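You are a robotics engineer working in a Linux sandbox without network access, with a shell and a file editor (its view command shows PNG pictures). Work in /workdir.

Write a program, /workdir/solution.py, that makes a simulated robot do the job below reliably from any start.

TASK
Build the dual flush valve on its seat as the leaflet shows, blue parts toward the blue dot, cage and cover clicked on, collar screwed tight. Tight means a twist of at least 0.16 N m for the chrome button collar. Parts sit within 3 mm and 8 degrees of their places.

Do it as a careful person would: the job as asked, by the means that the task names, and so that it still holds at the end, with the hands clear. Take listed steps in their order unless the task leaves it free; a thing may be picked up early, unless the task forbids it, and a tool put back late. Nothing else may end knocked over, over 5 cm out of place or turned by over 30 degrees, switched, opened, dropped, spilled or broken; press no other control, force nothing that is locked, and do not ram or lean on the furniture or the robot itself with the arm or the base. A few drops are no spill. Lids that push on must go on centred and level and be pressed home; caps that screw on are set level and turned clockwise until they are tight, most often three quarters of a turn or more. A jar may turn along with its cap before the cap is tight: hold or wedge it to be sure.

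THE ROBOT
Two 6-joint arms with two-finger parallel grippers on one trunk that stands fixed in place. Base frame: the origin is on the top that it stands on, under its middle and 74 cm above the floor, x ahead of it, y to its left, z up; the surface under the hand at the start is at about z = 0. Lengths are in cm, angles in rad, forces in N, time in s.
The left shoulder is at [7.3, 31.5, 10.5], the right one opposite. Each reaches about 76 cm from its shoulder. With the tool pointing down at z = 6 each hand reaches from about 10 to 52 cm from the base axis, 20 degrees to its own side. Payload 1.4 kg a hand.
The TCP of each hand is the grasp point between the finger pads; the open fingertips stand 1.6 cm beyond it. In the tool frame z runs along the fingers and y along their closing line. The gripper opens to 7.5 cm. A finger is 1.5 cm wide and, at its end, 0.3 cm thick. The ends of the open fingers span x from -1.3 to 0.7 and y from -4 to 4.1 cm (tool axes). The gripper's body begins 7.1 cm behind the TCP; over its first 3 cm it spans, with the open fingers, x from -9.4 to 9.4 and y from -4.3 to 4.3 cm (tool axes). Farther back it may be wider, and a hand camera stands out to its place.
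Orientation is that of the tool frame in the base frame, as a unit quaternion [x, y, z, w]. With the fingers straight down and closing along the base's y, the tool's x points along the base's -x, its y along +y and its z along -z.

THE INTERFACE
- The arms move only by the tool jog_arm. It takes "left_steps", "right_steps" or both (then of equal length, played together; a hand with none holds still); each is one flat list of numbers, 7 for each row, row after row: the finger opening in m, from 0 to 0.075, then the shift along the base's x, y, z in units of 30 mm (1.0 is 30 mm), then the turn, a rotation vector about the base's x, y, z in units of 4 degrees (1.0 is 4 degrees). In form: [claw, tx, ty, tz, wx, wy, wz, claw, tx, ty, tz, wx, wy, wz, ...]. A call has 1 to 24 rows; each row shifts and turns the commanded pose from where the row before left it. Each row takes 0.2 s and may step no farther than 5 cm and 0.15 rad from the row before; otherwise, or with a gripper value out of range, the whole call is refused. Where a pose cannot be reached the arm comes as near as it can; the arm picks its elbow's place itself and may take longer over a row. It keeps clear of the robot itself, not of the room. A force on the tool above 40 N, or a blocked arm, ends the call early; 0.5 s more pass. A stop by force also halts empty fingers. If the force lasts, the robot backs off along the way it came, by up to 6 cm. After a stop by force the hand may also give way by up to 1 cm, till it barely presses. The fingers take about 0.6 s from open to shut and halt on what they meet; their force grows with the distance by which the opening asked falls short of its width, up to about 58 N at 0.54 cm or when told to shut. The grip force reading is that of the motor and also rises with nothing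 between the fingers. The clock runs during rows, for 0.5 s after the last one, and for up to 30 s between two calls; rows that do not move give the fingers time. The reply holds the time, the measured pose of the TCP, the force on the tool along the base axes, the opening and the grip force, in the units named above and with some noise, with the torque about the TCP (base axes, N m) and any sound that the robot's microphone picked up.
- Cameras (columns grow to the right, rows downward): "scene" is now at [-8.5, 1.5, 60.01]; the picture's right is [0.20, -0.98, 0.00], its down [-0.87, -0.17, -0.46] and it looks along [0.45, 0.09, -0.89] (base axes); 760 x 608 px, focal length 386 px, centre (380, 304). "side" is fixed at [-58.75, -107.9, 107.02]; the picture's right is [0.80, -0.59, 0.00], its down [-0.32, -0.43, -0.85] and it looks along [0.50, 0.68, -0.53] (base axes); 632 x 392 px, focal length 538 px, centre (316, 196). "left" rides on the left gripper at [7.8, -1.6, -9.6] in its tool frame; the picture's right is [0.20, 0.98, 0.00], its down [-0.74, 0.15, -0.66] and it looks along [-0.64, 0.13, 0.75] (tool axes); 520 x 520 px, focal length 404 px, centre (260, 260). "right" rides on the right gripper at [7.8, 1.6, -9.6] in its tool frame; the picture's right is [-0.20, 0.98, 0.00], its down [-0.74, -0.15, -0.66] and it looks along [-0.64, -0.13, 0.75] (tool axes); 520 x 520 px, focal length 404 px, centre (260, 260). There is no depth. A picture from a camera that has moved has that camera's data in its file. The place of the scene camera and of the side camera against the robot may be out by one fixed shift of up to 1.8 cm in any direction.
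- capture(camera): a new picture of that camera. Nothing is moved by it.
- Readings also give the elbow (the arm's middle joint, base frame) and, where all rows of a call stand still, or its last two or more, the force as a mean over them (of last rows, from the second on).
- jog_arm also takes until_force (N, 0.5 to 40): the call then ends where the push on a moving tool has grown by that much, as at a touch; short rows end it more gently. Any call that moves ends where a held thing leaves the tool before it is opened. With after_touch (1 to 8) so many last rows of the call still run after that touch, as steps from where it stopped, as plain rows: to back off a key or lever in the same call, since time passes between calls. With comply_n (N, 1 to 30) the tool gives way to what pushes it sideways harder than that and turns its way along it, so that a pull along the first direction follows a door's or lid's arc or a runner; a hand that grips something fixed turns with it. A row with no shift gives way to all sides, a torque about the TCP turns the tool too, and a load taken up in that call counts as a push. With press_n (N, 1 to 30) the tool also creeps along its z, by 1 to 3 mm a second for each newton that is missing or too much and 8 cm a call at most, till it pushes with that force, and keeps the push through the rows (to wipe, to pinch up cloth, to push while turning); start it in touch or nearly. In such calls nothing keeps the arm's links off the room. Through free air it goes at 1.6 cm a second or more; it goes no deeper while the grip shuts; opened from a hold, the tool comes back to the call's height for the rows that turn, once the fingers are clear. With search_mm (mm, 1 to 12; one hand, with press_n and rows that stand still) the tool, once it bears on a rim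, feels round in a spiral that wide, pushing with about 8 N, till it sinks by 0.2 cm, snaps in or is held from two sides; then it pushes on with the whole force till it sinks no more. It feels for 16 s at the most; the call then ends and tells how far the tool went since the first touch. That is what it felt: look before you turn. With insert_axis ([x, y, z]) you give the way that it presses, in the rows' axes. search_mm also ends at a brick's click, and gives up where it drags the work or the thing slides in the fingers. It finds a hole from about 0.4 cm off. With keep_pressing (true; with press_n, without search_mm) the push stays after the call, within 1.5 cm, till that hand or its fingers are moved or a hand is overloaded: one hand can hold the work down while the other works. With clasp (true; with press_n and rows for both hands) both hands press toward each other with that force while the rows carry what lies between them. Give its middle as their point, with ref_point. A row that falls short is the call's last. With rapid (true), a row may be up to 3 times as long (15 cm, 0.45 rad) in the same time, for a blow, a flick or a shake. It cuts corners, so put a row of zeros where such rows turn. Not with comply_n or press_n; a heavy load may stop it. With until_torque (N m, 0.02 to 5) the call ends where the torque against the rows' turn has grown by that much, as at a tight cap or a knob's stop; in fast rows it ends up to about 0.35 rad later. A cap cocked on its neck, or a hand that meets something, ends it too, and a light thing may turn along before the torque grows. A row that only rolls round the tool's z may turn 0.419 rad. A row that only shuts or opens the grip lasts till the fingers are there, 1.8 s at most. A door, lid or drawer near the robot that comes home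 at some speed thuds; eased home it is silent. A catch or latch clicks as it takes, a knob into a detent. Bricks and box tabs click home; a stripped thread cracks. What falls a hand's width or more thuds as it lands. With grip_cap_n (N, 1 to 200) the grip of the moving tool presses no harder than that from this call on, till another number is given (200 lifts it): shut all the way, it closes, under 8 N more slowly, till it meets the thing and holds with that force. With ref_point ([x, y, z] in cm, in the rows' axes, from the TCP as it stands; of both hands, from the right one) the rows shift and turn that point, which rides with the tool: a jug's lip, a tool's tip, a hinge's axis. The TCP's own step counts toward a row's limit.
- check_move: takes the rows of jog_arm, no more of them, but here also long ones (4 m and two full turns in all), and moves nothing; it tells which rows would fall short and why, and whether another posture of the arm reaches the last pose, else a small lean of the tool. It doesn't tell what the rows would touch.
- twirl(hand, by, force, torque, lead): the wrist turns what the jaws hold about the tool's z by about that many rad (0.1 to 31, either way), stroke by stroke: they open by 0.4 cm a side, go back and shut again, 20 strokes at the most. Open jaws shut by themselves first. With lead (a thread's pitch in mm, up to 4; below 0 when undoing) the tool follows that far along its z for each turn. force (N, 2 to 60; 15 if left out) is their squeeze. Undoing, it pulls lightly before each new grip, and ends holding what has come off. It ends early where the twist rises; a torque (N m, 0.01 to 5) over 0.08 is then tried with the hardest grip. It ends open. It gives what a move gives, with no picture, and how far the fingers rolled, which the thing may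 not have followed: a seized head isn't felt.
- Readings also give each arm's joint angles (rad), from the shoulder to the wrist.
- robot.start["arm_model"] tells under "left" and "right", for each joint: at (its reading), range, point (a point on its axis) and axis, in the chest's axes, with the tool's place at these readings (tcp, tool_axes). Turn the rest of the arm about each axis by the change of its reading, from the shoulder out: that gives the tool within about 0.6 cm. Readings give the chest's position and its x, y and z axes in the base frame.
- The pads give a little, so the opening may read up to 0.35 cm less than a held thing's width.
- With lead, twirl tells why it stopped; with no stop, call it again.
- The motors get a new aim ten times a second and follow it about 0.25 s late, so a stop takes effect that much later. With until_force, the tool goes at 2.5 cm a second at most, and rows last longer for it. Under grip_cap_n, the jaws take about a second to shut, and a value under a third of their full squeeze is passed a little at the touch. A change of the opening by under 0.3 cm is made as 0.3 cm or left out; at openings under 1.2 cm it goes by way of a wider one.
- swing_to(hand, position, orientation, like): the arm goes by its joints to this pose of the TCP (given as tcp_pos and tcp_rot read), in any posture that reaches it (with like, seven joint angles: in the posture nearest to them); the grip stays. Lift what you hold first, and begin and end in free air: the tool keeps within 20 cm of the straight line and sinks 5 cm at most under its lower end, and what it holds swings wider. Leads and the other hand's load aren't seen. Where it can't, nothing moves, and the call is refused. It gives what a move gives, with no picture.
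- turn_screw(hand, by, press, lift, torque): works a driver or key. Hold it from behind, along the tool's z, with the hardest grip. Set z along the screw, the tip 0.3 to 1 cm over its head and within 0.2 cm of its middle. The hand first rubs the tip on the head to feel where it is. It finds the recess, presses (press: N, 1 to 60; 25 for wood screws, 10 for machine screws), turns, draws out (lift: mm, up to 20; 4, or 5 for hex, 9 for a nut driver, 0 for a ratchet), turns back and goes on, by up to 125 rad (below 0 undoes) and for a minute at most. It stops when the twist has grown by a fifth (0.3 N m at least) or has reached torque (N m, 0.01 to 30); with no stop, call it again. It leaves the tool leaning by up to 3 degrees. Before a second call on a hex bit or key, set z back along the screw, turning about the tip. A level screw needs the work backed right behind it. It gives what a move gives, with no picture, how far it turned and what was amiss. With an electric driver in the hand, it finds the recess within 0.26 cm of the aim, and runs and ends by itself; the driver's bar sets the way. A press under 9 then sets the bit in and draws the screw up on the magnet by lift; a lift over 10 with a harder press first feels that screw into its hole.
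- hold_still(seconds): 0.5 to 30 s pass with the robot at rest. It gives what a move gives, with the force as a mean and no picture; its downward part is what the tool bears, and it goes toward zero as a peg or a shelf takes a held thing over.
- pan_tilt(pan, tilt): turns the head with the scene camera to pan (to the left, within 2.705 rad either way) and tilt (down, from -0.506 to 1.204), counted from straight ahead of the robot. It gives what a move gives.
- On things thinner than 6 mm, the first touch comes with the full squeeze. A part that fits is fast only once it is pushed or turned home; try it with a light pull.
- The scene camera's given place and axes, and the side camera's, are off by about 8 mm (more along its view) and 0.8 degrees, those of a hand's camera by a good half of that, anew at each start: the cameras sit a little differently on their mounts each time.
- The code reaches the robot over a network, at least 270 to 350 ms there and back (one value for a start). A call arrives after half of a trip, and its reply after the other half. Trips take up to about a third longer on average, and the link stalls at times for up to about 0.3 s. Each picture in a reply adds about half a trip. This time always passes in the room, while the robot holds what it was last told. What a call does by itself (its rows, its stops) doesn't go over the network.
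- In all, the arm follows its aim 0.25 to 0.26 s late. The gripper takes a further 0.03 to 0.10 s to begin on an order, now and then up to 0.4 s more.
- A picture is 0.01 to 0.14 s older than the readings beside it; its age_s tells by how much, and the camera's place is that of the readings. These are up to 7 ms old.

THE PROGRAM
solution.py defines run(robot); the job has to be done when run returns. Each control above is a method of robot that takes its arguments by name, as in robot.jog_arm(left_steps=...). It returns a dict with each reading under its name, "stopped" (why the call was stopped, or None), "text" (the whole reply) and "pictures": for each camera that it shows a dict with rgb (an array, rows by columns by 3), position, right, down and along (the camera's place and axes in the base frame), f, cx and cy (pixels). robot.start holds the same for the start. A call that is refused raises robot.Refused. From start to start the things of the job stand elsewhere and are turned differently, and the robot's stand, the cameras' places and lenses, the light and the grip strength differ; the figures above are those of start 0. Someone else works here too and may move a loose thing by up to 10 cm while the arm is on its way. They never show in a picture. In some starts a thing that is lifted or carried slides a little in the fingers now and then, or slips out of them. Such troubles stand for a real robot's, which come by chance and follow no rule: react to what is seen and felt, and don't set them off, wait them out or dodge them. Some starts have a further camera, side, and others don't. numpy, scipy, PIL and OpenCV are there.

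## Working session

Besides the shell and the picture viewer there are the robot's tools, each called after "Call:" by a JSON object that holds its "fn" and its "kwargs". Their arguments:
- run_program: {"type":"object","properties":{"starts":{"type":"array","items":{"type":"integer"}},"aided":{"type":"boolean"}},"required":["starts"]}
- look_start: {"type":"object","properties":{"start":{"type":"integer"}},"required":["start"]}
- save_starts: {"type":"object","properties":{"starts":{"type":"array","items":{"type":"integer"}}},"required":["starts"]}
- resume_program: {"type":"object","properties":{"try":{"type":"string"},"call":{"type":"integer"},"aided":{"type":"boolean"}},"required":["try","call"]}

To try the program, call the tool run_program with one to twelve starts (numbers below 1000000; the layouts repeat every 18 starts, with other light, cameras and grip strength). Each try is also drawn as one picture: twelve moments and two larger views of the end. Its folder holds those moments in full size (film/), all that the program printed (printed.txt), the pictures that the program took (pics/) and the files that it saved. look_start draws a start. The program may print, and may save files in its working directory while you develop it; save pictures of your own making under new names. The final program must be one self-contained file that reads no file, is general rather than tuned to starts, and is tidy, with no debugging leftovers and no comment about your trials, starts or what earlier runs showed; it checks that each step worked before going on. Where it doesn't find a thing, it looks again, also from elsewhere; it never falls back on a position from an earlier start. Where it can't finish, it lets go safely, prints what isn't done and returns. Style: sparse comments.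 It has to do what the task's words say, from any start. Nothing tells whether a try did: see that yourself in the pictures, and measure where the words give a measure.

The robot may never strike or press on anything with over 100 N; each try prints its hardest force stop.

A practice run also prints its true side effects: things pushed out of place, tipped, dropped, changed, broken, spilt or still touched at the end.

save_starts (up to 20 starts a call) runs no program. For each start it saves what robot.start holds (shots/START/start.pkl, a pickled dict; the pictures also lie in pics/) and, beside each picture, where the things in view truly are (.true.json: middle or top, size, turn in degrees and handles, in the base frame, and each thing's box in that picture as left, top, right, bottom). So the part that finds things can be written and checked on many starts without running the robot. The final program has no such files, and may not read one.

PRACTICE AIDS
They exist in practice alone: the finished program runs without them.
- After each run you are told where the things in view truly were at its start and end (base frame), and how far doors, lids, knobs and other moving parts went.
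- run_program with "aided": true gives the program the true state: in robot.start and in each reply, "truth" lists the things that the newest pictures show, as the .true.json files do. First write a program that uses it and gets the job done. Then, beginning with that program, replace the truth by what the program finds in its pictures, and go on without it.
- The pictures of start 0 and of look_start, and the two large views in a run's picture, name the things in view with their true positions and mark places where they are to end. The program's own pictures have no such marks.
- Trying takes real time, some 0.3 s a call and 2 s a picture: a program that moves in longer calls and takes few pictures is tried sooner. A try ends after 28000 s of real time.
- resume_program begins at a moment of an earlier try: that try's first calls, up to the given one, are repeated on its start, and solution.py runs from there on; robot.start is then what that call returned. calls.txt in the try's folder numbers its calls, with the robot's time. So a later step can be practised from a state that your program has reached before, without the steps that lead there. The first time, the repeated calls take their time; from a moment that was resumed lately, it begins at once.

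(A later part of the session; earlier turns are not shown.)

```bash
cd /workdir && cat src/k_job.py && cat /tmp/x1.py && cat dev/build.py dev/debug.py
```

```text
# ---------------------------------------------------------------- the job

class Job(Planner):
    def pick(self, part):
        """Takes the part; gives the arm, the pose to carry it to, and the release height if that is its home."""
        for _ in range(4):
            arm, T, G, goal, release = self.plan(part)
            part.T = T
            arm.opening = opening_for(part)
            self.go(arm, inverse(arm.side, T @ G @ shift(z=-LOOK)))
            self.inspect(arm, part)
            moved = gap(T, part.T)
            if norm(moved[:3]) < 1.5 and norm(moved[3:]) < 10 * DEG:
                break
        else:
            raise Trouble(f"the {part.name} does not stay in one place")
        arm.reach(part.T @ G)
        arm.jaws(0, part.squeeze)
        note("gripped", arm=arm)
        if abs(arm.width - part.width + 0.1) > 0.35:
            arm.jaws(opening_for(part))
            arm.slide(arm.aimed @ shift(z=-LOOK))
            raise Trouble(f"the jaws did not close on the {part.name}")
        arm.held, arm.grip = part, inv(arm.T) @ part.T
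        arm.grip[1, 3] -= move(arm.grip, move(G, (0, 0, 1.0)))[1]
        arm.slide(shift(z=3) @ arm.aimed, 0.6)
        return arm, goal, release

    def set_down(self, arm, T):
        part = arm.held
        self.go(arm, inverse(arm.side, shift(z=3) @ T @ inv(arm.grip)))
        self.sight_in_hand(arm)
        arm.slide(shift(z=2.8) @ T @ inv(arm.grip))
        arm.slide(shift(z=1.5) @ T @ inv(arm.grip), 0.5)
        arm.sink(2.6, force=2)
        note("set down", arm=arm, miss=gap(T, arm.T @ arm.grip))
        part.T, part.doubt = part.at_rest(arm.T @ arm.grip), 0.2
        arm.jaws(part.width + 0.9)
        arm.held = None
        arm.slide(arm.aimed @ shift(z=-1))
        arm.opening = opening_for(part)
        arm.slide(arm.aimed @ shift(z=1 - LOOK))

    def sight_in_hand(self, arm):
        view, part = self.hand_view(arm), arm.held
        part.T = arm.T @ arm.grip
        bodies = self.standing() + [part]
        tie = Tie(part, spread((0.4, 0.15, 0.4), (1.5, 6, 1.5)), handle=inv(arm.grip))
        shift_body(view, part, bodies, 16)
        edges, _ = fit([(view, part)], bodies, [part], [tie], (10, 6, 4, 2.5))
        note("held", part=part, edges=edges, views=[view], moved=gap(arm.grip, inv(arm.T) @ part.T), local=np.zeros(6))
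        arm.grip = inv(arm.T) @ part.T

    def line_up(self, arm, watchers, home, height, within):
        """Holds the part over its home at about this height; gives the true height and the way down."""
        part = arm.held
        for attempt in range(5):
            local = self.sight_held(arm, watchers)
            goal = (part.spun_like(home, part.T) if part.turns == 0 else home) @ shift(z=height)
            note("hover", part=part, off=gap(goal, part.T))
            if attempt == 4 or attempt and part.misses_by(part.T, goal) < within * (1.2 + 0.15 * attempt):
                return move(inv(home), part.T[:3, 3])[2], -(local @ home)[:3, 2]
            arm.settle(local @ goal, within)

    def fit_part(self, arm, goal, release):
        part = arm.held
        home, hover = part.base.T @ goal, part.entry + HOVER
        sweep = inverse(arm.side, home @ shift(z=np.linspace(part.clear + HOVER, 0, 3)) @ inv(arm.grip))
        self.go(arm, sweep[0])
        watchers = self.watch(arm, move(home, UP * (part.entry + part.clear) / 2.5), sweep)
        if part.clear > part.entry:
            height, down = self.line_up(arm, watchers, home, part.clear + HOVER, 0.15)
            arm.sink(height - hover - 0.4, down)
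        for attempt in range(3):
            height, down = self.line_up(arm, watchers, home, hover, 0.06)
            height -= arm.sink(height - release + 0.4 * (release == 0), down)
            self.sight_held(arm, watchers)
            note("hover", part=part, off=gap(home, part.T))
            if height > max(release + 0.2, 0.5) and part.name != "collar":
                height -= arm.sink(1.0, down, force=5, search_mm=3)
                self.sight_held(arm, watchers)
                note("hover", part=part, off=gap(home, part.T))
            if height < max(release + 0.2, 0.5) or part.name == "collar":
                break
            arm.slide(shift(z=hover - height) @ arm.aimed, 0.5, free=True)
        else:
            raise SystemExit
        if part.push:
            for force in (8, 14, 20, 26, 32):
                arm.press(force)
                note("pressed", arm=arm, force=force, miss=gap(arm.aimed, arm.T))
                if "heard: snap" in arm.sound:
                    break
        arm.press(0)
        note("eased", arm=arm, miss=gap(arm.aimed, arm.T))
        if part.name == "collar":
            raise SystemExit
        arm.jaws(part.width + 0.7)
        note("opened", arm=arm, miss=gap(arm.aimed, arm.T))
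        arm.held = None
        part.T = home
        arm.slide(shift(z=max(part.entry + HOVER, 2.5) - height) @ arm.aimed, free=True)
        self.sight_placed([arm] + watchers, part)
        note("result", part=part, off=gap(part.spun_like(home, part.T), part.T))
        part.T = part.spun_like(part.T, part.home())
        part.fitted, part.doubt = True, 0.0

    def build(self, part):
        while not part.fitted:
            if part.T is None:
                self.search([part], part.last_seen if part.last_seen is not None else self.seat.T[:3, 3])
            arm, goal, release = self.pick(part)
            if release is None:
                self.set_down(arm, goal)
            else:
                self.fit_part(arm, goal, release)


def run(robot):
    job = Job(robot)
    job.survey()
    for part in job.parts:
        note("begin", job=job, part=part)
        job.build(part)
def real_run(robot):
    job = Job(robot); job.survey()
    arm, part = job.arms[0], job.parts[8]
    note("start", arm=arm)
    felt = arm.touch(); note("touch", arm=arm, felt=felt)
    arm.press(12); note("press", arm=arm, miss=gap(arm.aimed, arm.T))
    for k in range(4):
        T = arm.T; centre = (T @ arm.grip)[:3, 3]
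        arm.target = arm.q
        path = inverse(arm.side, shift(*centre) @ pose(rz(-np.arange(1, 11) * 1.5 * DEG)) @ shift(*-centre) @ T)
        st = arm.follow(path, force=12, until_torque=0.15)
        note("turn", arm=arm, st=st, miss=gap(arm.aimed, arm.T))
    arm.target = arm.q
    arm.press(0); note("eased", arm=arm, miss=gap(arm.aimed, arm.T))
    def wrench(F):
        T, points, axes = chain(arm.side, arm.target)
        w = (np.cross(axes, T[:3, 3] - points) @ F) / 100 / STIFFNESS
        end = arm.motors(arm.target) + w + PLAY * np.clip(w / PLAY, -1, 1)
        start = inverse(arm.side, arm.aim)
        arm.play(forward(arm.side, np.vstack([np.linspace(start, end, 4)[1:], end, end])))
        note("wrench", arm=arm, F=np.array(F), miss=gap(arm.aimed, arm.T))
        return "pop" in arm.sound
    for d in ([1, 0, 0], [0, 1, 0], [0, 0, 1]):
        for f in (1, 2, 3, 4, 5, 6, 8, 10, 12, 15, 18, 22):
            if wrench(f * np.array(d, float)) or (f >= 8 and d[2] == 0):
                break
        wrench(np.zeros(3))
        for f in (10, 20, 28):
            wrench(np.array([0, 0, -f]))
        wrench(np.zeros(3))
"""build.py [final] [RESUME=run,call] [STOP=part] [EXTRA=file]"""
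import glob,sys,re
src=''.join(open(f).read().rstrip('\n')+'\n\n\n' for f in sorted(glob.glob('/workdir/src/*.py'))).rstrip('\n')+'\n'
a=dict(x.split('=') for x in sys.argv[1:] if '=' in x)
if 'final' in sys.argv:
    src=''.join(l for l in src.splitlines(True) if not l.strip().startswith('note('))
else:
    d=open('/workdir/dev/debug.py').read()
    if 'RESUME' in a: r,c=a['RESUME'].split(','); d=d.replace('RESUME = None',f'RESUME = ("{r}", {c})')
    if 'STOP' in a: d=d.replace('STOP = None',f'STOP = "{a["STOP"]}"')
    src+=d
    if 'EXTRA' in a: src+='\n'+open(a['EXTRA']).read()
open('/workdir/solution.py','w').write(src); compile(src,'s','exec'); print(len(src.splitlines()),'lines')


# ================================================================ development only
import os, pickle, time, traceback
np.set_printoptions(precision=2, suppress=True, linewidth=200)
DEV = dict(n=0, calls=0, log=open("log.txt", "w"), t0=time.time(), job=None, truth={})
RESUME = None
STOP = None


def say(*a):
    print(f"[{DEV['calls']}]", *a, file=DEV["log"], flush=True)


def six(d):
    return "[" + " ".join(f"{x * 10:.1f}" for x in d[:3]) + "mm " + " ".join(f"{x / DEG:.1f}" for x in d[3:]) + "deg]"


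def overlay(view, edges):
    im = cv2.resize(view.rgb[:int(view.size[1]), :, ::-1], None, fx=1.5, fy=1.5, interpolation=cv2.INTER_CUBIC)
    for e in edges:
        if e.view is view and len(e.local):
            px = view.project(move(e.body.T, e.local))
            ok = (e.score * np.exp(-0.5 * e.misses() ** 2)).max(1) > 0.25 if hasattr(e, "score") else np.ones(len(px), bool)
            for p, o in zip(px, ok):
                q = ((p + 0.5) * 1.5 - 0.5) * 16
                cv2.circle(im, (int(q[0]), int(q[1])), 14, (255, 0, 255) if o else (0, 255, 255), -1, cv2.LINE_AA, 4)
    return im


def save(tag, views, edges):
    name = f"o{DEV['calls']:04d}_{tag.replace(' ', '_')}.jpg"
    cv2.imwrite(name, np.hstack([overlay(v, edges) for v in views]), [cv2.IMWRITE_JPEG_QUALITY, 80])


def state_of(job):
    arms = [{k: v for k, v in vars(a).items() if k not in ("robot", "held")} | {"held": a.held and a.held.name} for a in job.arms]
    things = {t.name: {k: v for k, v in vars(t).items() if k in ("T", "doubt", "fitted", "not_at", "last_seen")} for t in job.things}
    return dict(arms=arms, things=things, head_error=job.head_error)


def restore(job, s):
    names = {t.name: t for t in job.things}
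    for t in job.things:
        vars(t).update(s["things"][t.name])
    for a, d in zip(job.arms, s["arms"]):
        vars(a).update(d)
        a.held = names.get(d["held"])
    job.head_error = s["head_error"]
    for p in job.parts:
        if p.fitted:
            p.T = p.spun_like(p.T, p.home())


def checkpoint(tag=""):
    if DEV["job"] is not None:
        DEV.setdefault("states", {})[DEV["calls"]] = pickle.dumps(state_of(DEV["job"]))


def note(tag, **k):
    part, arm = k.get("part"), k.get("arm")
    name = part.name if part else ""
    if tag == "calibrated":
        m = k["misfit"][:6 * len(k["sightings"])].reshape(-1, 6) * spread(0.08, 0.2)
        say(tag, len(k["sightings"]), "seat", k["x"][:3], (k["x"][3:].reshape(2, -1) * k["doubts"] * np.r_[[1e3] * 11, 10, 10, 10]).round().astype(int).tolist(), "rms", six(np.sqrt((m ** 2).mean(0))))
    elif tag == "begin":
        if part.fitted:
            return
        say("=====", name, f"{time.time() - DEV['t0']:.0f}s")
        checkpoint()
        if STOP and name == STOP:
            raise SystemExit
    elif tag == "plan":
        G = k["G"]
        say(tag, name, arm.name, "cost %.1f+%.1f" % k["cost"], "tilt %.0f" % (np.arctan2(-G[2, 0], -G[2, 2]) / DEG), "tcp z %.2f" % G[2, 3], "at", part.T[:3, 3],
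            k.get("release", ""), [(T[:2, 3].round(), round(T[2, 2], 1)) for T in k.get("chain", [])])
    elif tag == "inspect":
        b = Body(part.shape, k["T"])
        e = Edges(k["view"], b, k["bodies"] + [b])
        if len(e.local) > 3:
            e.search(2)
        say(tag, name, "score %.2f" % k["score"], "edges %.2f %.0f" % (e.support() if len(e.local) > 3 else (0, 0)), "moved", six(gap(part.T, part.spun_like(k["T"], part.T))), "z %.2f" % k["T"][2, 3])
        save("inspect " + name, [k["view"]], [e])
    elif tag in ("held", "placed"):
        sup = lambda f: " ".join("%.2f/%.0f" % e.support() for e in k["edges"] if f(e) and len(e.local) > 3)
        say(tag, name, "own", sup(lambda e: e.body is part), "base", sup(lambda e: e.body is part.base), *(("grip", six(k["moved"]), "local", six(k["local"])) if tag == "held" else ()))
        save(tag + " " + name, k["views"], k["edges"])
    elif tag in ("hover", "result"):
        say("  " + tag, name, six(k["off"]))
    elif arm is not None:
        say("  " + tag, {a: b for a, b in k.items() if a not in ("arm", "miss", "part")}, six(k["miss"]) if "miss" in k else "", "F", arm.force, "M", arm.torque, "w", arm.width,
            [l for l in arm.sound.split("\n") if not l.startswith(("left", "right", "clock", "chest", "head pan"))] or "")
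    else:
        say(tag, k)


class Spy:
    def __init__(self, robot):
        self.inner, self.start, self.Refused = robot, robot.start, robot.Refused

    def __getattr__(self, name):
        def call(**k):
            reply = getattr(self.inner, name)(**k)
            DEV["calls"] += 1
            extra = [l for l in reply["text"].split("\n") if not l.startswith(("left_", "right_", "clock", "chest", "head pan", "left joints", "right joints"))]
            if name == "jog_arm" and (reply["stopped"] or any(w in reply["text"].lower() for w in ("reach", "heard"))):
                say("   REPLY", reply["stopped"], extra)
            for t in reply.get("truth") or []:
                DEV["truth"][t["name"]] = t
            return reply
        return call


real_run, real_init, real_survey = run, Job.__init__, Job.survey


def dev_init(self, robot):
    if RESUME:
        robot.start = pickle.load(open(f"/workdir/runs/{RESUME[0]}/start.pkl", "rb"))
    pickle.dump(robot.start, open("start.pkl", "wb"))
    real_init(self, robot)
    DEV["job"] = self


def dev_survey(self):
    if RESUME:
        restore(self, pickle.loads(pickle.load(open(f"/workdir/runs/{RESUME[0]}/states.pkl", "rb"))[RESUME[1]]))
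        DEV["calls"] = RESUME[1]
    else:
        real_survey(self)
        say("found", {t.name: None if t.T is None else t.middle()[:2].round(1).tolist() for t in self.things})
        DEV["found"] = 1


Job.__init__, Job.survey = dev_init, dev_survey


def run(robot):
    try:
        real_run(Spy(robot))
    except SystemExit:
        checkpoint()
    except Exception:
        say("\n".join(l for l in traceback.format_exc().splitlines() if not l.strip().startswith(("~", "^")))[-900:])
        print(traceback.format_exc().splitlines()[-1])
    finally:
        say("end", f"{time.time() - DEV['t0']:.0f}s")
        pickle.dump(DEV.get("states", {}), open("states.pkl", "wb"))
```

```bash
cd /workdir && cat src/a_geom.py src/b_shape.py src/c_parts.py
```

```text
"""Builds the dual flush valve with two arms, guided by 3D models fitted to the pictures. Lengths in cm."""
from copy import copy
from functools import lru_cache

import cv2
import numpy as np
from scipy.optimize import least_squares
from scipy.spatial import ConvexHull

cv2.setNumThreads(1)
PI = np.pi
DEG = PI / 180
UP = np.array([0.0, 0.0, 1.0])


# ---------------------------------------------------------------- geometry

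def rot(w):
    return cv2.Rodrigues(np.asarray(w, float))[0]


def rotvec(R):
    v = np.array([R[2, 1] - R[1, 2], R[0, 2] - R[2, 0], R[1, 0] - R[0, 1]]) / 2
    s, c = norm(v), (R[0, 0] + R[1, 1] + R[2, 2] - 1) / 2
    if s > 1e-6:
        return v * (np.arctan2(s, c) / s)
    return v if c > 0 else cv2.Rodrigues(np.ascontiguousarray(R))[0].ravel()


def axis_turn(i, angle):
    R = np.zeros(np.shape(angle) + (3, 3))
    j, k = (i + 1) % 3, (i + 2) % 3
    R[..., i, i] = 1
    R[..., j, j] = R[..., k, k] = np.cos(angle)
    R[..., k, j] = np.sin(angle)
    R[..., j, k] = -R[..., k, j]
    return R


def rx(angle):
    return axis_turn(0, angle)


def ry(angle):
    return axis_turn(1, angle)


def rz(angle):
    return axis_turn(2, angle)


def pose(R=np.eye(3), p=(0, 0, 0)):
    T = np.zeros(np.broadcast_shapes(np.shape(R)[:-2], np.shape(p)[:-1]) + (4, 4))
    T[..., :3, :3], T[..., :3, 3], T[..., 3, 3] = R, p, 1
    return T


def shift(x=0.0, y=0.0, z=0.0):
    return pose(p=np.stack(np.broadcast_arrays(x, y, z), -1))


def inv(T):
    R = np.swapaxes(T[..., :3, :3], -1, -2)
    return pose(R, -(R @ T[..., :3, 3:])[..., 0])


def move(T, P):
    """Points P (3 or n x 3) carried by the pose or poses T."""
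    P = np.asarray(P, float)
    return P @ np.swapaxes(T[..., :3, :3], -1, -2) + (T[..., None, :3, 3] if P.ndim > 1 else T[..., :3, 3])


def nudge(T, d):
    """T shifted by d[:3] and turned about its own origin by d[3:], in base axes."""
    return pose(rot(d[3:]) @ T[:3, :3], T[:3, 3] + d[:3])


def gap(A, B):
    """The nudge that takes A to B."""
    return np.concatenate([B[:3, 3] - A[:3, 3], rotvec(B[:3, :3] @ A[:3, :3].T)])


def norm(v):
    return float(np.sqrt(np.dot(v, v)))


def unit(v):
    v = np.asarray(v, float)
    return v / (np.linalg.norm(v, axis=-1, keepdims=True) + 1e-12)


def wrap(a, period=2 * PI):
    return (a + period / 2) % period - period / 2


def yaw_of(T):
    return np.arctan2(T[..., 1, 0], T[..., 0, 0])


def lean_of(T):
    return np.arccos(np.clip(T[..., 2, 2], -1, 1))


def turn_onto(a, b):
    v = np.cross(a, b)
    return rot(unit(v) * np.arctan2(norm(v), np.dot(a, b)))


def quat_matrix(q):
    q = unit(q) * (1 if q[3] >= 0 else -1)
    return rot(unit(q[:3]) * 2 * np.arctan2(norm(q[:3]), q[3]))


# ---------------------------------------------------------------- solid models

TABLE, WOOD, WHITE, GREY, BLACK, RED, GREEN, BLUE, CHROME, STEEL, FINGER = range(11)
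# log(R/G), log(G/B) and log brightness of each material in a picture balanced on the table
TINT = np.array([[0.35, 0.28, 0.0], [0.29, 0.45, 0.3], [0.1, 0.1, 0.68], [0.09, 0.09, 0.25], [0.12, 0.1, -0.7],
                 [1.02, 0.28, -0.3], [-0.46, 0.9, -0.05], [-0.38, -0.5, -0.15], [0.2, 0.18, 0.0], [0.12, 0.1, 0.1],
                 [0.13, 0.12, -0.6]])


class Shape:
    """A solid made of turned profiles and convex blocks; it can be hit by rays and lists its edges."""

    def __init__(self):
        self.cones, self.flats, self.blocks, self.rings, self.lines = [], [], [], [], []

    def turned(self, material, profile, at=(0.0, 0.0)):
        """profile: (radius, height) corners, with the solid on the left going along it."""
        for (r0, z0), (r1, z1) in zip(profile, profile[1:]):
            (self.flats if z0 == z1 else self.cones).append([*at, r0, z0, r1, z1, material])
        self.rings += [[*at, r, z] for r, z in dict.fromkeys(profile) if r > 0]
        return self

    def disc(self, material, at, r, z):
        return self.turned(material, [(r, z + 0.004), (0, z + 0.004)], at)

    def block(self, material, bottom, top):
        """A convex block between two matching polygons."""
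        bottom, top = np.array(bottom, float), np.array(top, float)
        planes = ConvexHull(np.vstack([bottom, top])).equations
        self.blocks.append((planes[np.unique(planes.round(5) + 0.0, axis=0, return_index=True)[1]], material))
        for ends in ((bottom, np.roll(bottom, 1, 0)), (top, np.roll(top, 1, 0)), (bottom, top)):
            self.lines += list(zip(*ends))
        return self

    def prism(self, material, outline, z0, z1):
        return self.block(material, [(*p, z0) for p in outline], [(*p, z1) for p in outline])

    def box(self, material, x0, x1, y0, y1, z0, z1):
        return self.prism(material, [(x0, y0), (x1, y0), (x1, y1), (x0, y1)], z0, z1)

    def done(self, step=0.3):
        self.step = step
        self.cones, self.flats = (np.array(a, float).reshape(-1, 7) for a in (self.cones, self.flats))
        points, tangents = [], []
        for x, y, r, z in self.rings:
            n = int(np.clip(2 * PI * round(r, 1) / step, 12, 72))
            a = (np.arange(n) + 0.5) * 2 * PI / n
            points.append(np.c_[x + r * np.cos(a), y + r * np.sin(a), np.full(n, z)])
            tangents.append(np.c_[-np.sin(a), np.cos(a), np.zeros(n)] * 2 * PI * r / n)
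        for a, b in self.lines:
            n = max(1, int(round(norm(b - a), 1) / step + 0.37))
            points.append(a + np.outer((np.arange(n) + 0.5) / n, b - a))
            tangents.append(np.tile((b - a) / n, (n, 1)))
        self.points, self.tangents = np.vstack(points), np.vstack(tangents)
        low, high = self.points.min(0), self.points.max(0)
        self.middle = (low + high) / 2
        self.radius = np.linalg.norm(self.points - self.middle, axis=1).max() + 0.2
        counts = [max(1, int(round(abs(c[5] - c[3]), 1) / step + 0.37)) for c in self.cones]
        self.wall = np.repeat(np.arange(len(counts)), counts).astype(int)
        self.wall_at = np.concatenate([(np.arange(n) + 0.5) / n for n in counts] + [[]])
        self.wall_step = 1 / np.repeat(counts, counts).astype(float)
        if self.blocks:
            most = max(len(p) for p, _ in self.blocks)
            self.planes = np.array([p[np.arange(most) % len(p)] for p, _ in self.blocks])
            self.block_material = np.array([m for _, m in self.blocks])
        return self

    def edges(self, eye):
        """Points on the creases and on the outlines seen from eye, with their spacing along the edge."""
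        x, y, r0, z0, r1, z1, _ = self.cones[self.wall].T
        ex, ey = eye[0] - x, eye[1] - y
        c = (r0 + (r1 - r0) / (z1 - z0) * (eye[2] - z0)) / (np.hypot(ex, ey) + 1e-9)
        r, z = r0 + (r1 - r0) * self.wall_at, z0 + (z1 - z0) * self.wall_at
        points, tangents = [self.points], [self.tangents]
        for side in (-1, 1):
            a = np.arctan2(ey, ex) + side * np.arccos(np.clip(c, -1, 1))
            points.append(np.c_[x + r * np.cos(a), y + r * np.sin(a), z])
            along = np.c_[(r1 - r0) * np.cos(a), (r1 - r0) * np.sin(a), z1 - z0]
            tangents.append(along * (self.wall_step * (np.abs(c) < 1))[:, None])
        return np.vstack(points), np.vstack(tangents)

    def distance(self, P):
        """About how far points P lie outside the solid, taking its bores as filled."""
        d = np.full(len(P), np.inf)
        for x, y, r0, z0, r1, z1, _ in self.cones[self.cones[:, 5] > self.cones[:, 3]]:
            out, over = np.hypot(P[:, 0] - x, P[:, 1] - y) - max(r0, r1), np.abs(P[:, 2] - (z0 + z1) / 2) - (z1 - z0) / 2
            d = np.minimum(d, np.where((out > 0) & (over > 0), np.hypot(out, over), np.maximum(out, over)))
        for planes, _ in self.blocks:
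            d = np.minimum(d, (P @ planes[:, :3].T + planes[:, 3]).max(1))
        return d

    def hit(self, eye, rays):
        """Distance, material and normal where each unit ray first meets the solid."""
        rows = np.arange(len(rays))
        dist, material, normal = np.full(len(rays), np.inf), np.zeros(len(rays), int), np.zeros((len(rays), 3))
        dx, dy, dz = rays.T[:, :, None]

        def keep(t, materials, normal_at):
            k = t.argmin(1)
            m = t[rows, k] < dist
            dist[m], material[m] = t[rows, k][m], materials[k[m]]
            normal[m] = normal_at(m, k[m], eye + rays[m] * dist[m, None])

        with np.errstate(all="ignore"):
            if len(self.cones):
                x, y, r0, z0, r1, z1, m = self.cones.T
                slope, ox, oy = (r1 - r0) / (z1 - z0), eye[0] - x, eye[1] - y
                rho = r0 + slope * (eye[2] - z0)
                a = dx * dx + dy * dy - (slope * dz) ** 2
                b = ox * dx + oy * dy - slope * rho * dz
                t = (-b - np.sign(z1 - z0) * np.sqrt(b * b - a * (ox * ox + oy * oy - rho * rho))) / a
                s = (eye[2] - z0 + t * dz) / (z1 - z0)
                keep(np.where((s >= 0) & (s <= 1) & (t > 0), t, np.inf), m,
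                     lambda _, k, p: unit(np.c_[unit(p[:, :2] - self.cones[k, :2]), -slope[k]])
                     * np.sign(z1 - z0)[k, None])
            if len(self.flats):
                x, y, r0, z, r1, _, m = self.flats.T
                t = (z - eye[2]) / dz
                rr = (eye[0] - x + t * dx) ** 2 + (eye[1] - y + t * dy) ** 2
                keep(np.where(((rr - r0 * r0) * (rr - r1 * r1) <= 0) & (t > 0), t, np.inf), m,
                     lambda _, k, p: np.outer(np.sign(r0 - r1)[k], UP))
            if self.blocks:
                facing = (rays @ self.planes[..., :3].reshape(-1, 3).T).reshape(len(rays), *self.planes.shape[:2])
                t = -(self.planes[..., :3] @ eye + self.planes[..., 3]) / facing
                entry = np.where(facing < 0, t, -np.inf)
                near, far = entry.max(2), np.where(facing >= 0, t, np.inf).min(2)
                keep(np.where((near < far) & (near > 0), near, np.inf), self.block_material,
                     lambda m, k, p: self.planes[k, entry[rows[m], k].argmax(1), :3])
        return dist, material, normal


class Body:
    """A shape at a pose in the base frame."""

    def __init__(self, shape, T):
        self.shape, self.T = shape, T

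    def middle(self):
        return move(self.T, self.shape.middle)


def cast(bodies, eye, rays):
    """Distance, material, normal and body index where rays first meet the bodies or else the table."""
    dist, material = np.full(len(rays), 1e3), np.full(len(rays), TABLE)
    normal, owner = np.tile(UP, (len(rays), 1)), np.full(len(rays), -1)
    for i, body in enumerate(bodies):
        to = body.middle() - eye
        ahead = rays @ to
        k = np.flatnonzero((to @ to - ahead ** 2 < body.shape.radius ** 2) & (ahead > -body.shape.radius))
        for part in np.array_split(k, len(k) // 4000 + 1) if len(k) else ():
            R = body.T[:3, :3]
            t, m, n = body.shape.hit((eye - body.T[:3, 3]) @ R, rays[part] @ R)
            closer = t < dist[part]
            j = part[closer]
            dist[j], material[j], normal[j], owner[j] = t[closer], m[closer], n[closer] @ R.T, i
    return dist, material, normal, owner


def ring(material, inner, outer, height, bevel=0.0, mouth=0.0):
    """A ring with bevelled outer corners and a bevelled bore."""
    profile = [(inner + mouth, 0), (outer - bevel, 0), (outer, bevel), (outer, height - bevel), (outer - bevel, height),
               (inner + mouth, height), (inner, height - mouth), (inner, mouth), (inner + mouth, 0)]
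    return Shape().turned(material, [p for p, before in zip(profile, [None] + profile) if p != before])


def seat_shape():
    s = Shape().box(WOOD, -8.2, 8.2, -5.2, 5.2, 0, 1.2).turned(WHITE, [(3.9, 1.2), (3.9, 2.4), (0, 2.4)])
    s.turned(WHITE, [(2.95, 2.4), (2.95, 2.65), (2.8, 2.8), (2.6, 2.8), (2.45, 2.65), (2.45, 2.4)])
    s.disc(BLACK, (0, 0), 1.17, 2.4)
    for a in (-1, 1):
        s.box(WHITE, 3 * a, 6.2 * a, -1.28, 1.28, 1.2, 2.398).disc(BLUE if a > 0 else GREEN, (7.2 * a, 0), 0.68, 1.2)
        for b in (-1, 1):
            s.box(WHITE, 4.4 * a, 6 * a, 0.85 * b, 1.28 * b, 2.4, 2.95).disc(STEEL, (7.5 * a, 4.5 * b), 0.33, 1.2)
    return s.done(0.4)


def stand_shape():
    s = Shape().box(WOOD, -4.2, 4.2, -1.8, 1.8, 0, 0.6)
    for a in (-1, 1):
        s.turned(WOOD, [(0.7, 0.6), (0.7, 2), (0.4, 2), (0.4, 0.6)], (2.1 * a, 0))
        for b in (-1, 1):
            s.disc(STEEL, (3.5 * a, 1.1 * b), 0.33, 0.6)
    return s.done(0.25)


def nest_shape():
    s = Shape().box(WOOD, -2.5, 2.5, -2.5, 2.5, 0, 0.6)
    return s.turned(WOOD, [(1.7, 0.6), (1.7, 1.3), (1.1, 1.3), (1.1, 0.6)]).done()


def leaflet_shape():
    foot = [(-9.65, -21, 0), (9.65, -21, 0), (9.65, 21, 0), (-9.65, 21, 0)]
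    return Shape().block(WHITE, foot, [(5.5, -21, 26.4), (5.8, -21, 26.4), (5.8, 21, 26.4), (5.5, 21, 26.4)]).done(1)


def tube_shape():
    return Shape().turned(GREY, [(0.78, 0), (1, 0), (1, 0.7), (2.1, 0.7), (2.1, 1), (2, 1.1), (1.09, 1.1), (1.09, 7.7),
                                 (0.99, 7.8), (0.78, 7.8), (0.78, 0)]).done()


def cage_shape():
    s = ring(WHITE, 3.02, 3.5, 0.9).turned(WHITE, [(2.58, 3.4), (2.8, 3.4), (2.8, 8.8), (2.58, 8.8), (2.58, 3.4)])
    for a in (-1, 1):
        s.box(WHITE, 3.3 * a, 6 * a, -0.78, 0.78, 0.002, 0.898)
        s.turned(BLUE if a > 0 else GREEN, [(0.7, 0.9), (0.7, 2.96), (0.3, 2.96), (0.3, 10.3), (0.2, 10.4), (0, 10.4)],
                 (5 * a, 0))
    for k in range(4):
        ends = [[(r0, -0.5, z), (r1, -0.5, z), (r1, 0.5, z), (r0, 0.5, z)] for r0, r1, z in ((3.05, 3.47, 0.8), (2.48, 2.9, 3.7))]
        s.block(WHITE, *(np.array(ends) @ rz(PI / 4 + k * PI / 2).T))
    return s.done(0.35)


def cover_shape():
    s = Shape().turned(GREY, [(0, 0), (2.8, 0), (2.8, 0.8), (2.7, 0.9), (2.4, 0.9), (2.4, 2.15), (2.25, 2.3), (2.08, 2.3),
                              (2.08, 0.8), (0, 0.8)])
    for a in (-1, 1):
        s.turned(GREY, [(0.64, 0.8), (0.64, 2.4), (0.45, 2.4), (0.33, 2.28), (0.33, 0.8)], (a, 0))
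        s.box(GREY, 2.6 * a, 4.55 * a, -0.6, 0.6, 0.002, 0.818)
        s.turned(GREY, [(0.32, 0), (0.8, 0), (0.8, 0.82), (0.32, 0.82), (0.32, 0)], (5 * a, 0))
    return s.done(0.25)


def collar_shape():
    return Shape().turned(CHROME, [(2.5, 0), (2.85, 0), (2.85, 1.5), (2.8, 1.5), (2.8, 3.25), (2.65, 3.4), (2.25, 3.4),
                                   (2.13, 3.28), (2.13, 1.4), (2.5, 1.4), (2.5, 0)]).done()


def rod_shape(colour):
    return Shape().turned(colour, [(0, 0), (0.22, 0), (0.29, 0.08), (0.29, 3.72), (0.22, 3.8), (0, 3.8)]).done(0.2)


def button_shape(colour):
    a = np.linspace(-1, 1, 13) * np.arccos(0.08 / 2.045)
    return Shape().prism(WHITE, 2.045 * np.c_[np.cos(a), np.sin(a)], 0, 2.2).disc(colour, (1.03, 0), 0.58, 2.2).done(0.25)


@lru_cache(maxsize=None)
def jaws_shape(width):
    """Both fingers, in tool axes."""
    levels = [(1.6, -0.3, 0.28), (1.2, -0.8, 0.38), (-1.02, -2.96, 0.76), (-3.33, -4.95, 1.71), (-5.12, -8.15, 2.45)]
    s = Shape()
    for side in (-1, 1):
        sections = [[(x, side * (y + width / 2), z) for x, y in ((0.72, lean), (far, lean), (far, back), (0.72, back))]
                    for z, far, back in levels for lean in [0.053 * (1.6 - z) - 0.04]]
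        for a, b in zip(sections, sections[1:]):
            s.block(FINGER, a, b)
    return s.done(0.25)


class Thing(Body):
    """Something on the table; T is where it is believed to be, give or take doubt, or None.

    turns: how many turns about its axis look alike (0: all). lies: how else than upright it may rest.
    """

    def __init__(self, name, shape, colour, turns, lies=()):
        super().__init__(shape, None)
        self.name, self.colour, self.turns, self.doubt = name, colour, turns, 0.0
        self.rests = []
        for R in (np.eye(3), *lies):
            middle = R @ shape.middle
            self.rests.append(pose(R, (-middle[0], -middle[1], -(shape.points @ R[2]).min())))
        self.usual, self.not_at = self.rests[0], []

    def alike(self):
        """The turns about its axis that leave it looking the same."""
        return pose(rz(np.arange(self.turns or 24) * 2 * PI / (self.turns or 24)))

    def spun_like(self, T, like):
        """T turned about the thing's axis, as far as that leaves it looking the same, to be nearest to like."""
        M = T[:3, :3].T @ like[:3, :3]
        angle = np.arctan2(M[1, 0] - M[0, 1], M[0, 0] + M[1, 1])
        return T @ pose(rz(angle - (wrap(angle, 2 * PI / self.turns) if self.turns else 0)))

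    def at_rest(self, T):
        """The pose in which it comes to rest if it is let go at T."""
        poses = T @ self.alike()
        _, i, k = min((norm(P[2, :3] - R[2, :3]), i, k) for i, P in enumerate(poses) for k, R in enumerate(self.rests))
        M = poses[i, :3, :3] @ self.rests[k][:3, :3].T
        yaw = np.arctan2(M[1, 0] - M[0, 1], M[0, 0] + M[1, 1])
        return pose(rz(yaw), move(T, self.shape.middle) * [1, 1, 0]) @ self.rests[k]


class Part(Thing):
    """A part of the valve.

    It belongs at goal in the frame of base. It is clear of the valve from clear above there, and its close fit begins
    at entry. The jaws take it across width, at one of the heights holds, with the force squeeze; it clicks under push.
    """

    def __init__(self, name, shape, colour, turns, lies, base, goal, entry, width, holds, squeeze, clear=0.0, push=0.0):
        super().__init__(name, shape, colour, turns, lies)
        self.base, self.goal, self.entry, self.clear, self.push = base, goal, entry, max(entry, clear), push
        self.width, self.holds, self.squeeze = width, holds, squeeze
        self.fitted, self.failed, self.last_seen = False, [], None

    def home(self):
        return self.base.T @ self.goal

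    def misses_by(self, T, goal):
        """About how far sideways the part's rim at T is from where it is at goal, after sinking."""
        d = gap(T, goal)
        return norm(np.r_[d[:2], 2.5 * d[3:5], 0.7 * self.shape.radius * d[5] * (self.turns > 0)])


def valve_parts(seat):
    """The parts in the leaflet's order; the seat's x axis points to the blue dot."""
    side, over = [rx(PI / 2)], [rx(PI)]
    washer = Part("washer", ring(RED, 1.1, 2.4, 1.0, 0.1, 0.1).done(), RED, 0, [], seat, shift(z=2.4), 0.55, 4.8, [0.85], 8)
    tube = Part("lift tube", tube_shape(), GREY, 0, [rx(98.5 * DEG)], washer, shift(z=0.3), 0.7, 2.18, [6.6, 4.0], 20)
    cage = Part("cage", cage_shape(), WHITE, 1, [rx(-95 * DEG), rx(95 * DEG)], seat, shift(z=2.4), 0.55, 5.6, [7.8, 6.8, 5.4],
                45, clear=8.1, push=26)
    cage.usual = cage.rests[1]
    floats = [Part(f"{name} float", ring(colour, 0.34, r, h, 0.2, 0.15).done(0.25), colour, 0, side, cage, shift(x, 0, 2.96),
                   7.44, 2 * r, [h - 0.9, h / 2], 15) for name, colour, r, h, x in (("blue", BLUE, 1.8, 4.2, 5), ("green", GREEN, 1.5, 2.6, -5))]
    cover = Part("cover", cover_shape(), GREY, 2, over, cage, shift(z=8.8), 1.6, 4.8, [1.7], 45, push=26)
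    colours = (("blue", BLUE, 0), ("green", GREEN, PI))
    rods = [Part(f"{name} push rod", rod_shape(colour), colour, 0, side, cover, pose(rz(yaw)) @ shift(1, 0, 0.87), 1.55, 0.58,
                 [3.1, 1.9], 15) for name, colour, yaw in colours]
    collar = Part("collar", collar_shape(), CHROME, 0, side + over, cover, shift(z=0.9), 1.4, 5.6, [2.4], 25, clear=3.8)
    buttons = [Part(f"{name} button", button_shape(colour), WHITE, 1, over + [ry(PI / 2), ry(-PI / 2)], cover,
                    pose(rz(yaw), (0, 0, 3.4)), 1.25, 1.97, [1.85], 15) for name, colour, yaw in colours]
    return [washer, tube, cage, *floats, cover, *rods, collar, *buttons]
```

```bash
cd /workdir && cat src/h_world.py src/j_plan.py
```

```text
# ---------------------------------------------------------------- keeping clear

POST = np.vstack([beads((0, 0, -1), (0, 0, 3), 5.5, 2), beads((0, 0, 7), (-14, 0, 45), 3.0, 10),
                  beads((-14, 0, 50), (-9, 0, 59), 7.0, 2)])
POSTURES = np.array([(0.0, 1.2, 1.4), (-0.25, 1.5, 1.2), (-0.9, 2.1, 1.0)])


def base_balls(side):
    return np.vstack([beads((6, -30 * side, 1), (6, -30 * side, 9), 4.6, 3),
                      beads((6, -37 * side, -3), (6, -23 * side, -3), 4.6, 6)])


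def ball_gaps(balls, others):
    """The least distance from each set of balls (... x n x 4) to the others."""
    a, b = balls[..., :3], others[:, :3]
    d = np.sqrt(np.maximum((a * a).sum(-1)[..., None] + (b * b).sum(-1) - 2 * a @ b.T, 0))
    return (d - balls[..., 3:] - others[:, 3]).min((-1, -2))


def robot_balls(arm, q, width=None):
    """Balls that fill the arm, the gripper's body and, more roughly, the fingers."""
    width = arm.width if width is None else width
    fingers = [beads((x, s * (width / 2 + 0.5), z), (-1, s * (width / 2 + 0.8), -4), 1.1, 4)
               for s in (-1, 1) for x, z in ((0, 0.8), (-5, -4))]
    hand = carry_balls(forward(arm.side, q), np.vstack([palm_balls(arm.side, width)] + fingers))
    return np.concatenate([arm_balls(arm.side, q), hand], -2)


class World:
    """The arms and the things on the table, and the room between them."""

    def __init__(self, robot, things):
        self.robot, self.things = robot, things
        self.arms = [Arm(robot, name) for name in SIDE]

    def other(self, arm):
        return self.arms[arm is self.arms[0]]

    def standing(self, *but):
        held = [arm.held for arm in self.arms]
        return [t for t in self.things if t.T is not None and t not in but and t not in held]

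    def gaps(self, balls, but=()):
        """The least distance from each set of balls to the table and to the things on it."""
        flat = balls.reshape(-1, 4)
        d = flat[:, 2] - flat[:, 3]
        for thing in self.standing(*but):
            reach = thing.shape.radius + thing.doubt + 2.5 + flat[:, 3]
            k = np.flatnonzero(((flat[:, :3] - thing.middle()) ** 2).sum(1) < reach ** 2)
            if len(k):
                local = move(inv(thing.T), flat[k, :3])
                d[k] = np.minimum(d[k], thing.shape.distance(local) - flat[k, 3] - thing.doubt)
        return d.reshape(balls.shape[:-1]).min(-1)

    def room(self, arm, q, width, but=(), other=False):
        """How much room the arm has at joint angles q (n x 6); its bulky parts count as larger than they are."""
        bulk = robot_balls(arm, q, width)
        fine = np.concatenate([bulk[:, 2:-16] + [0, 0, 0, 0.4], carry_balls(forward(arm.side, q), finger_balls(width))], 1)
        room = self.gaps(fine, but)
        room = np.minimum(room, ball_gaps(bulk, np.vstack([POST, base_balls(-arm.side)])) - 1.5)
        room = np.minimum(room, ball_gaps(bulk[:, 14:], base_balls(arm.side)) - 1.5)
        upper = bulk[:, None, :7, :3] - bulk[:, 19:, None, :3]
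        room = np.minimum(room, (np.linalg.norm(upper, axis=-1) - bulk[:, 19:, None, 3]).min((1, 2)) - 5.5)
        if other:
            other = self.other(arm)
            room = np.minimum(room, ball_gaps(bulk, robot_balls(other, other.q)) - 3.0)
        return room

    def route(self, arm, goal, detours=150, high=9.0):
        """Corners of a way in joint angles to goal that keeps clear, and high between its ends, or None."""
        start, load = arm.target, None
        width = arm.width if arm.held else arm.opening
        if arm.held:
            points = arm.held.shape.points
            points = move(arm.grip, points[::len(points) // 50 + 1])
            load = np.c_[points, np.full(len(points), 0.2)]

        def survey(q):
            T = forward(arm.side, q)
            room = np.minimum(self.room(arm, q, width, other=True), 30 * margin(q))
            if load is not None:
                balls = carry_balls(T, load)
                room = np.minimum(room, np.minimum(self.gaps(balls), ball_gaps(balls, POST)))
            return T[:, :3, 3], room

        ends, end_room = survey(np.array([start, goal]))
        known = {}

        def clear(a, b):
            key = a.tobytes() + b.tobytes()
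            if key not in known:
                at, room = survey(np.linspace(a, b, int(np.abs(b - a).max() / 0.05) + 3))
                away = at[:, None] - ends
                need = np.minimum((end_room - 0.15 + 0.2 * np.linalg.norm(away, axis=2)).min(1), 1.5)
                floor = (ends[:, 2] - 1 + 0.4 * np.maximum(np.linalg.norm(away[..., :2], axis=2) - 4, 0)).min(1)
                known[key] = (room >= need).all() and (at[:, 2] >= np.minimum(floor, high + 1.6)).all()
            return known[key]

        def lifted(q):
            return [q] + [q + share * np.r_[0, posture - q[1:4], 0, 0] for posture in POSTURES for share in (0.3, 0.6, 1)]

        def length(way):
            return sum(np.abs(b - a).max() + 0.3 * norm(b - a) + 0.3 for a, b in zip(way, way[1:]))

        ways = [[start] + [q for q in (a, b) if q is not start and q is not goal] + [goal]
                for a in lifted(start) for b in lifted(goal)]
        random = np.random.default_rng(0)
        for _ in range(detours):
            middle = start + random.random() * (goal - start) + random.normal(0, 0.35, 6) - [0, 0.3, 0.1, 0.1, 0, 0]
            if margin(middle) > 0.1:
                ways += [[start, middle, goal], [start, lifted(start)[1], middle, lifted(goal)[1], goal]]
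        for way in sorted(ways, key=length):
            if all(clear(a, b) for a, b in zip(way, way[1:])):
                return way[1:]
        return self.route(arm, goal, detours, 0.0) if high and detours else None

    def go(self, arm, goal):
        """Takes the arm to the joint angles goal, after getting the other one out of its way if need be."""
        way = None
        if self.room(arm, goal[None], arm.opening, other=True)[0] > min(1.5, self.room(arm, goal[None], arm.opening)[0]) - 1e-6:
            way = self.route(arm, goal, 0)
        if way is None:
            self.park(self.other(arm))
            way = self.route(arm, goal)
        if way is None:
            raise Trouble(f"no clear way for the {arm.name} arm")
        arm.swing(way)

    def park(self, arm, heading=100):
        goal = np.r_[-heading * DEG, POSTURES[0], PI / 2, 0]
        if np.abs(goal - arm.target).max() > 0.05:
            way = self.route(arm, goal)
            if way is None:
                raise Trouble(f"no clear way to park the {arm.name} arm")
            arm.swing(way)
# ---------------------------------------------------------------- planning grasps

LOOK, HOVER, REGRASP = 6.0, 0.7, 5.0
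HEIGHTS = np.array([0, 0.15, 0.3, 0.6, 0.9, 1.3, 1.8, 2.5, 3.5, 5, 7])


def opening_for(part):
    return min(part.width + (1.3 if part.name == "cage" else 2.2), 7.5)


@lru_cache(maxsize=None)
def grasps(part):
    """Tool poses in the part's frame, what speaks against each, and in which of its rests each can be taken."""
    headings = [0] if part.turns == 0 else [-90, 90] if "button" in part.name else range(0, 360, 15)
    tilts = np.r_[-175:-30:10, -30:40:5, 45:185:10] * DEG
    heading, tilt, hold, depth = (g.ravel() for g in np.meshgrid(np.array(headings) * DEG, tilts, part.holds, (0.4, 1.0)))
    G = tool_pose(np.c_[0 * hold + part.shape.middle[0], 0 * hold, hold], heading, tilt)
    G = G @ shift(-0.05 - 0.3 * np.sin(2 * tilt) * (depth < 0.5), 0, depth - 1.72)
    cost = 0.4 * (depth < 0.5) + 0.25 * np.array([part.holds.index(h) for h in hold])
    usable = np.zeros((len(part.rests), len(G)), bool)
    hand = np.vstack([finger_balls(part.width + 0.7), palm_balls(1, part.width), palm_balls(-1, part.width)])
    for i, rest in enumerate(part.rests):
        for spin in part.alike()[::6] if part.turns == 0 else [np.eye(4)]:
            T = rest @ spin @ G
            balls = carry_balls(T, hand)
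            usable[i] |= (np.abs(T[:, 2, 1]) < 0.05) & (T[:, 2, 2] < -0.45) & ((balls[..., 2] - balls[..., 3]).min(1) > 0.1)
    k = np.flatnonzero(usable.any(0))
    for width, back in ((part.width + 0.7, 0), (opening_for(part), 1), (opening_for(part), 2.5)):
        balls = carry_balls(G[k] @ shift(z=-back), np.vstack([finger_balls(width), palm_balls(1, width)]))
        room = part.shape.distance(balls[..., :3].reshape(-1, 3)).reshape(len(k), -1) - balls[..., 3]
        k = k[room.min(1) > 0.05]
    return G[k], cost[k], usable[:, k]


def strain(q):
    """What speaks against working at joint angles q; infinite where a joint is too near its end."""
    m = margin(q)
    return np.where(m > 0.11, 4 * np.maximum(0.3 - m, 0) + 0.5 * (q[..., 4] - PI / 2) ** 2 + 0.05 * q[..., 5] ** 2, np.inf)


class Planner(Lookout):
    """Chooses the hand and the grasp for a part, and where to set it down in between if no single grasp will do."""

    def table_costs(self, arm, part, poses, G, exact):
        """For each pose of the part (n) and grasp (m), the cost of taking it or setting it down, and the best spin."""
        spins = part.alike()
        T = poses[:, None, None] @ spins[None, :, None] @ G
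        cost = np.full(T.shape[:3], np.inf)
        k = np.nonzero((np.abs(T[..., 2, 1]) < 0.12) & (T[..., 2, 2] < -0.43))
        T = T[k]
        q = inverse(arm.side, np.array([T, T @ shift(z=-LOOK), shift(z=3) @ T, T @ shift(z=-2.5)][:4 if exact else 2]))
        c = strain(q).max(0) + (np.arccos(-T[:, 2, 2].clip(-1, 1)) / 0.8) ** 2
        ok = np.flatnonzero(c < np.inf)
        if exact and len(ok):
            room = np.min([self.room(arm, step[ok], opening_for(part), [part]) for step in q], 0)
            c[ok] += np.where(room > 0.08, 2 * np.maximum(0.6 - room, 0), np.inf)
        cost[k] = c
        return cost.min(1), spins[cost.argmin(1)]

    def goal_costs(self, arm, part, G):
        """For each grasp, the cost of fitting the part, its best spin, and the height at which to let it go."""
        spins = part.alike()
        T = (part.home() @ spins[:, None] @ G).reshape(-1, 4, 4)
        heights = np.r_[HEIGHTS[HEIGHTS < part.clear], part.clear + HOVER]
        q = inverse(arm.side, shift(z=np.r_[heights, max(heights[-1], 2.5)])[:, None] @ T)
        lean = np.arccos(-T[:, 2, 2].clip(-1, 1))
        cost = strain(q).max(0) + ((lean - 0.15) / 0.42) ** 2 + 3 * np.maximum(T[:, 2, 0], 0)
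        cost[(lean > 0.95) | (margin(q[0] + windup(arm.side, q[0], part.push * 1.3)) < 0.08)] = np.inf
        release = np.zeros(len(T))
        ok = np.flatnonzero(cost < np.inf)
        if len(ok):
            room = np.array([self.room(arm, step[ok], part.width + 0.7, [part]) for step in q[:-1]])
            room = np.minimum.accumulate(room[::-1])[::-1]
            allowed = (room > 0.1) & (heights <= (0 if part.push else part.entry - 0.25))[:, None]
            penalty = np.where(allowed, 2 * np.maximum(0.4 - room, 0) + 4 * heights[:, None] / (part.entry + 0.5), np.inf)
            cost[ok] += penalty.min(0)
            release[ok] = heights[penalty.argmin(0)]
        cost, release = cost.reshape(len(spins), -1), release.reshape(len(spins), -1)
        best = cost.argmin(0)
        return cost.min(0), spins[best], release[best, np.arange(len(G))]

    def free_spots(self, part, count):
        """Places on the table with room around them, spread out."""
        x, y = (g.ravel() for g in np.meshgrid(np.arange(12, 47, 2.0), np.arange(-46, 47, 2.0)))
        spots = np.c_[x, y + self.seat.T[1, 3], 0 * x]
        room = np.linalg.norm(spots[:, None, :2] - [(0, 0), (6, 30), (6, -30)], axis=2).min(1) - 12
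        for thing in self.standing(part):
            room = np.minimum(room, thing.shape.distance(move(inv(thing.T), spots + 0.3 * UP)) - 5 * (thing is self.leaflet))
        room[np.linalg.norm(spots[:, None, :2] - [(6, 30), (6, -30)], axis=2).min(1) > 47] = 0
        chosen = []
        while len(chosen) < count and room.max() > part.shape.radius + 1:
            chosen.append(spots[np.minimum(room, part.shape.radius + 8).argmax()])
            room[np.linalg.norm(spots - chosen[-1], axis=1) < 9] = 0
        return chosen

    def stops(self, part, count=14):
        """Poses on the table at which the part may be set down, with the index of each one's rest."""
        poses = [(pose(rz(yaw), spot) @ rest, i) for spot in self.free_spots(part, count) for i, rest in enumerate(part.rests)
                 for yaw in (np.arange(24) * 15 * DEG if part.turns or i else [0])]
        return np.array([T for T, _ in poses]).reshape(-1, 4, 4), np.array([i for _, i in poses], int)

    def plan(self, part):
        """The next move: arm, the part's pose now, grasp, the pose to carry it to, and the release height if that is home."""
        G, own, usable = grasps(part)
        takes, spins = (np.array(a)[:, 0] for a in zip(*(self.table_costs(arm, part, part.T[None], G, True) for arm in self.arms)))
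        homes, home_spins, releases = (np.array(a) for a in zip(*(self.goal_costs(arm, part, G) for arm in self.arms)))
        takes = takes + own + self.dislike(part, spins, G)
        a, g = np.unravel_index((takes + homes).argmin(), takes.shape)
        direct = self.arms[a], part.T @ spins[a, g], G[g], part.goal @ home_spins[a, g], releases[a, g]
        if takes[a, g] + homes[a, g] < takes.min() + homes.min() + REGRASP:
            note("plan", part=part, cost=(takes[a, g], homes[a, g]), G=G[g], arm=self.arms[a], release=releases[a, g])
            return direct
        poses, rests = self.stops(part)
        stop = np.full((len(poses), 2, len(G)), np.inf, np.float32)
        stop_spins = {}

        def weigh(rows, exact):
            k = np.flatnonzero(usable[rests[rows[0]]])
            for i, arm in enumerate(self.arms):
                stop[rows[:, None], i, k], spin = self.table_costs(arm, part, poses[rows], G[k], exact)
                if exact:
                    stop_spins[rows[0], i] = dict(zip(k, spin[0]))

        for rest in np.unique(rests):
            for rows in np.array_split(np.flatnonzero(rests == rest), 14):
                if len(rows):
                    weigh(rows, False)
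        for _ in range(40 if len(poses) else 0):
            onward = homes
            for _ in range(3):
                from_stop = (stop + own + onward).min((1, 2)) + REGRASP
                onward = np.minimum(homes, (stop + from_stop[:, None, None]).min(0))
            a, g = np.unravel_index((takes + onward).argmin(), takes.shape)
            if takes[a, g] + onward[a, g] == np.inf:
                break
            chain_of, holding = [], (a, g)
            while onward[holding] < homes[holding] and len(chain_of) < 4:
                chain_of.append((stop[(slice(None), *holding)] + from_stop).argmin())
                holding = np.unravel_index((stop[chain_of[-1]] + own + onward).argmin(), takes.shape)
            if not chain_of:
                return direct
            unsure = [p for p in chain_of if (p, 0) not in stop_spins]
            if not unsure:
                note("plan", part=part, cost=(takes[a, g], onward[a, g]), G=G[g], arm=self.arms[a], chain=poses[chain_of])
                return self.arms[a], part.T @ spins[a, g], G[g], poses[chain_of[0]] @ stop_spins[chain_of[0], a][g], None
            weigh(np.array(unsure[:1]), True)
        if (takes + homes).min() < np.inf:
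            return direct
        raise Trouble(f"no grasp brings the {part.name} to its place")

    def dislike(self, part, spins, G):
        """A cost for grasps like those that have failed on this part."""
        R = (part.T @ spins @ G)[..., :3, :3]
        cost = np.zeros(R.shape[:2])
        for arm, failed in part.failed:
            a = self.arms.index(arm)
            cost[a] += 3 * np.exp(-((R[a] - failed[:3, :3]) ** 2).sum((1, 2)) / 0.3)
        return cost
```

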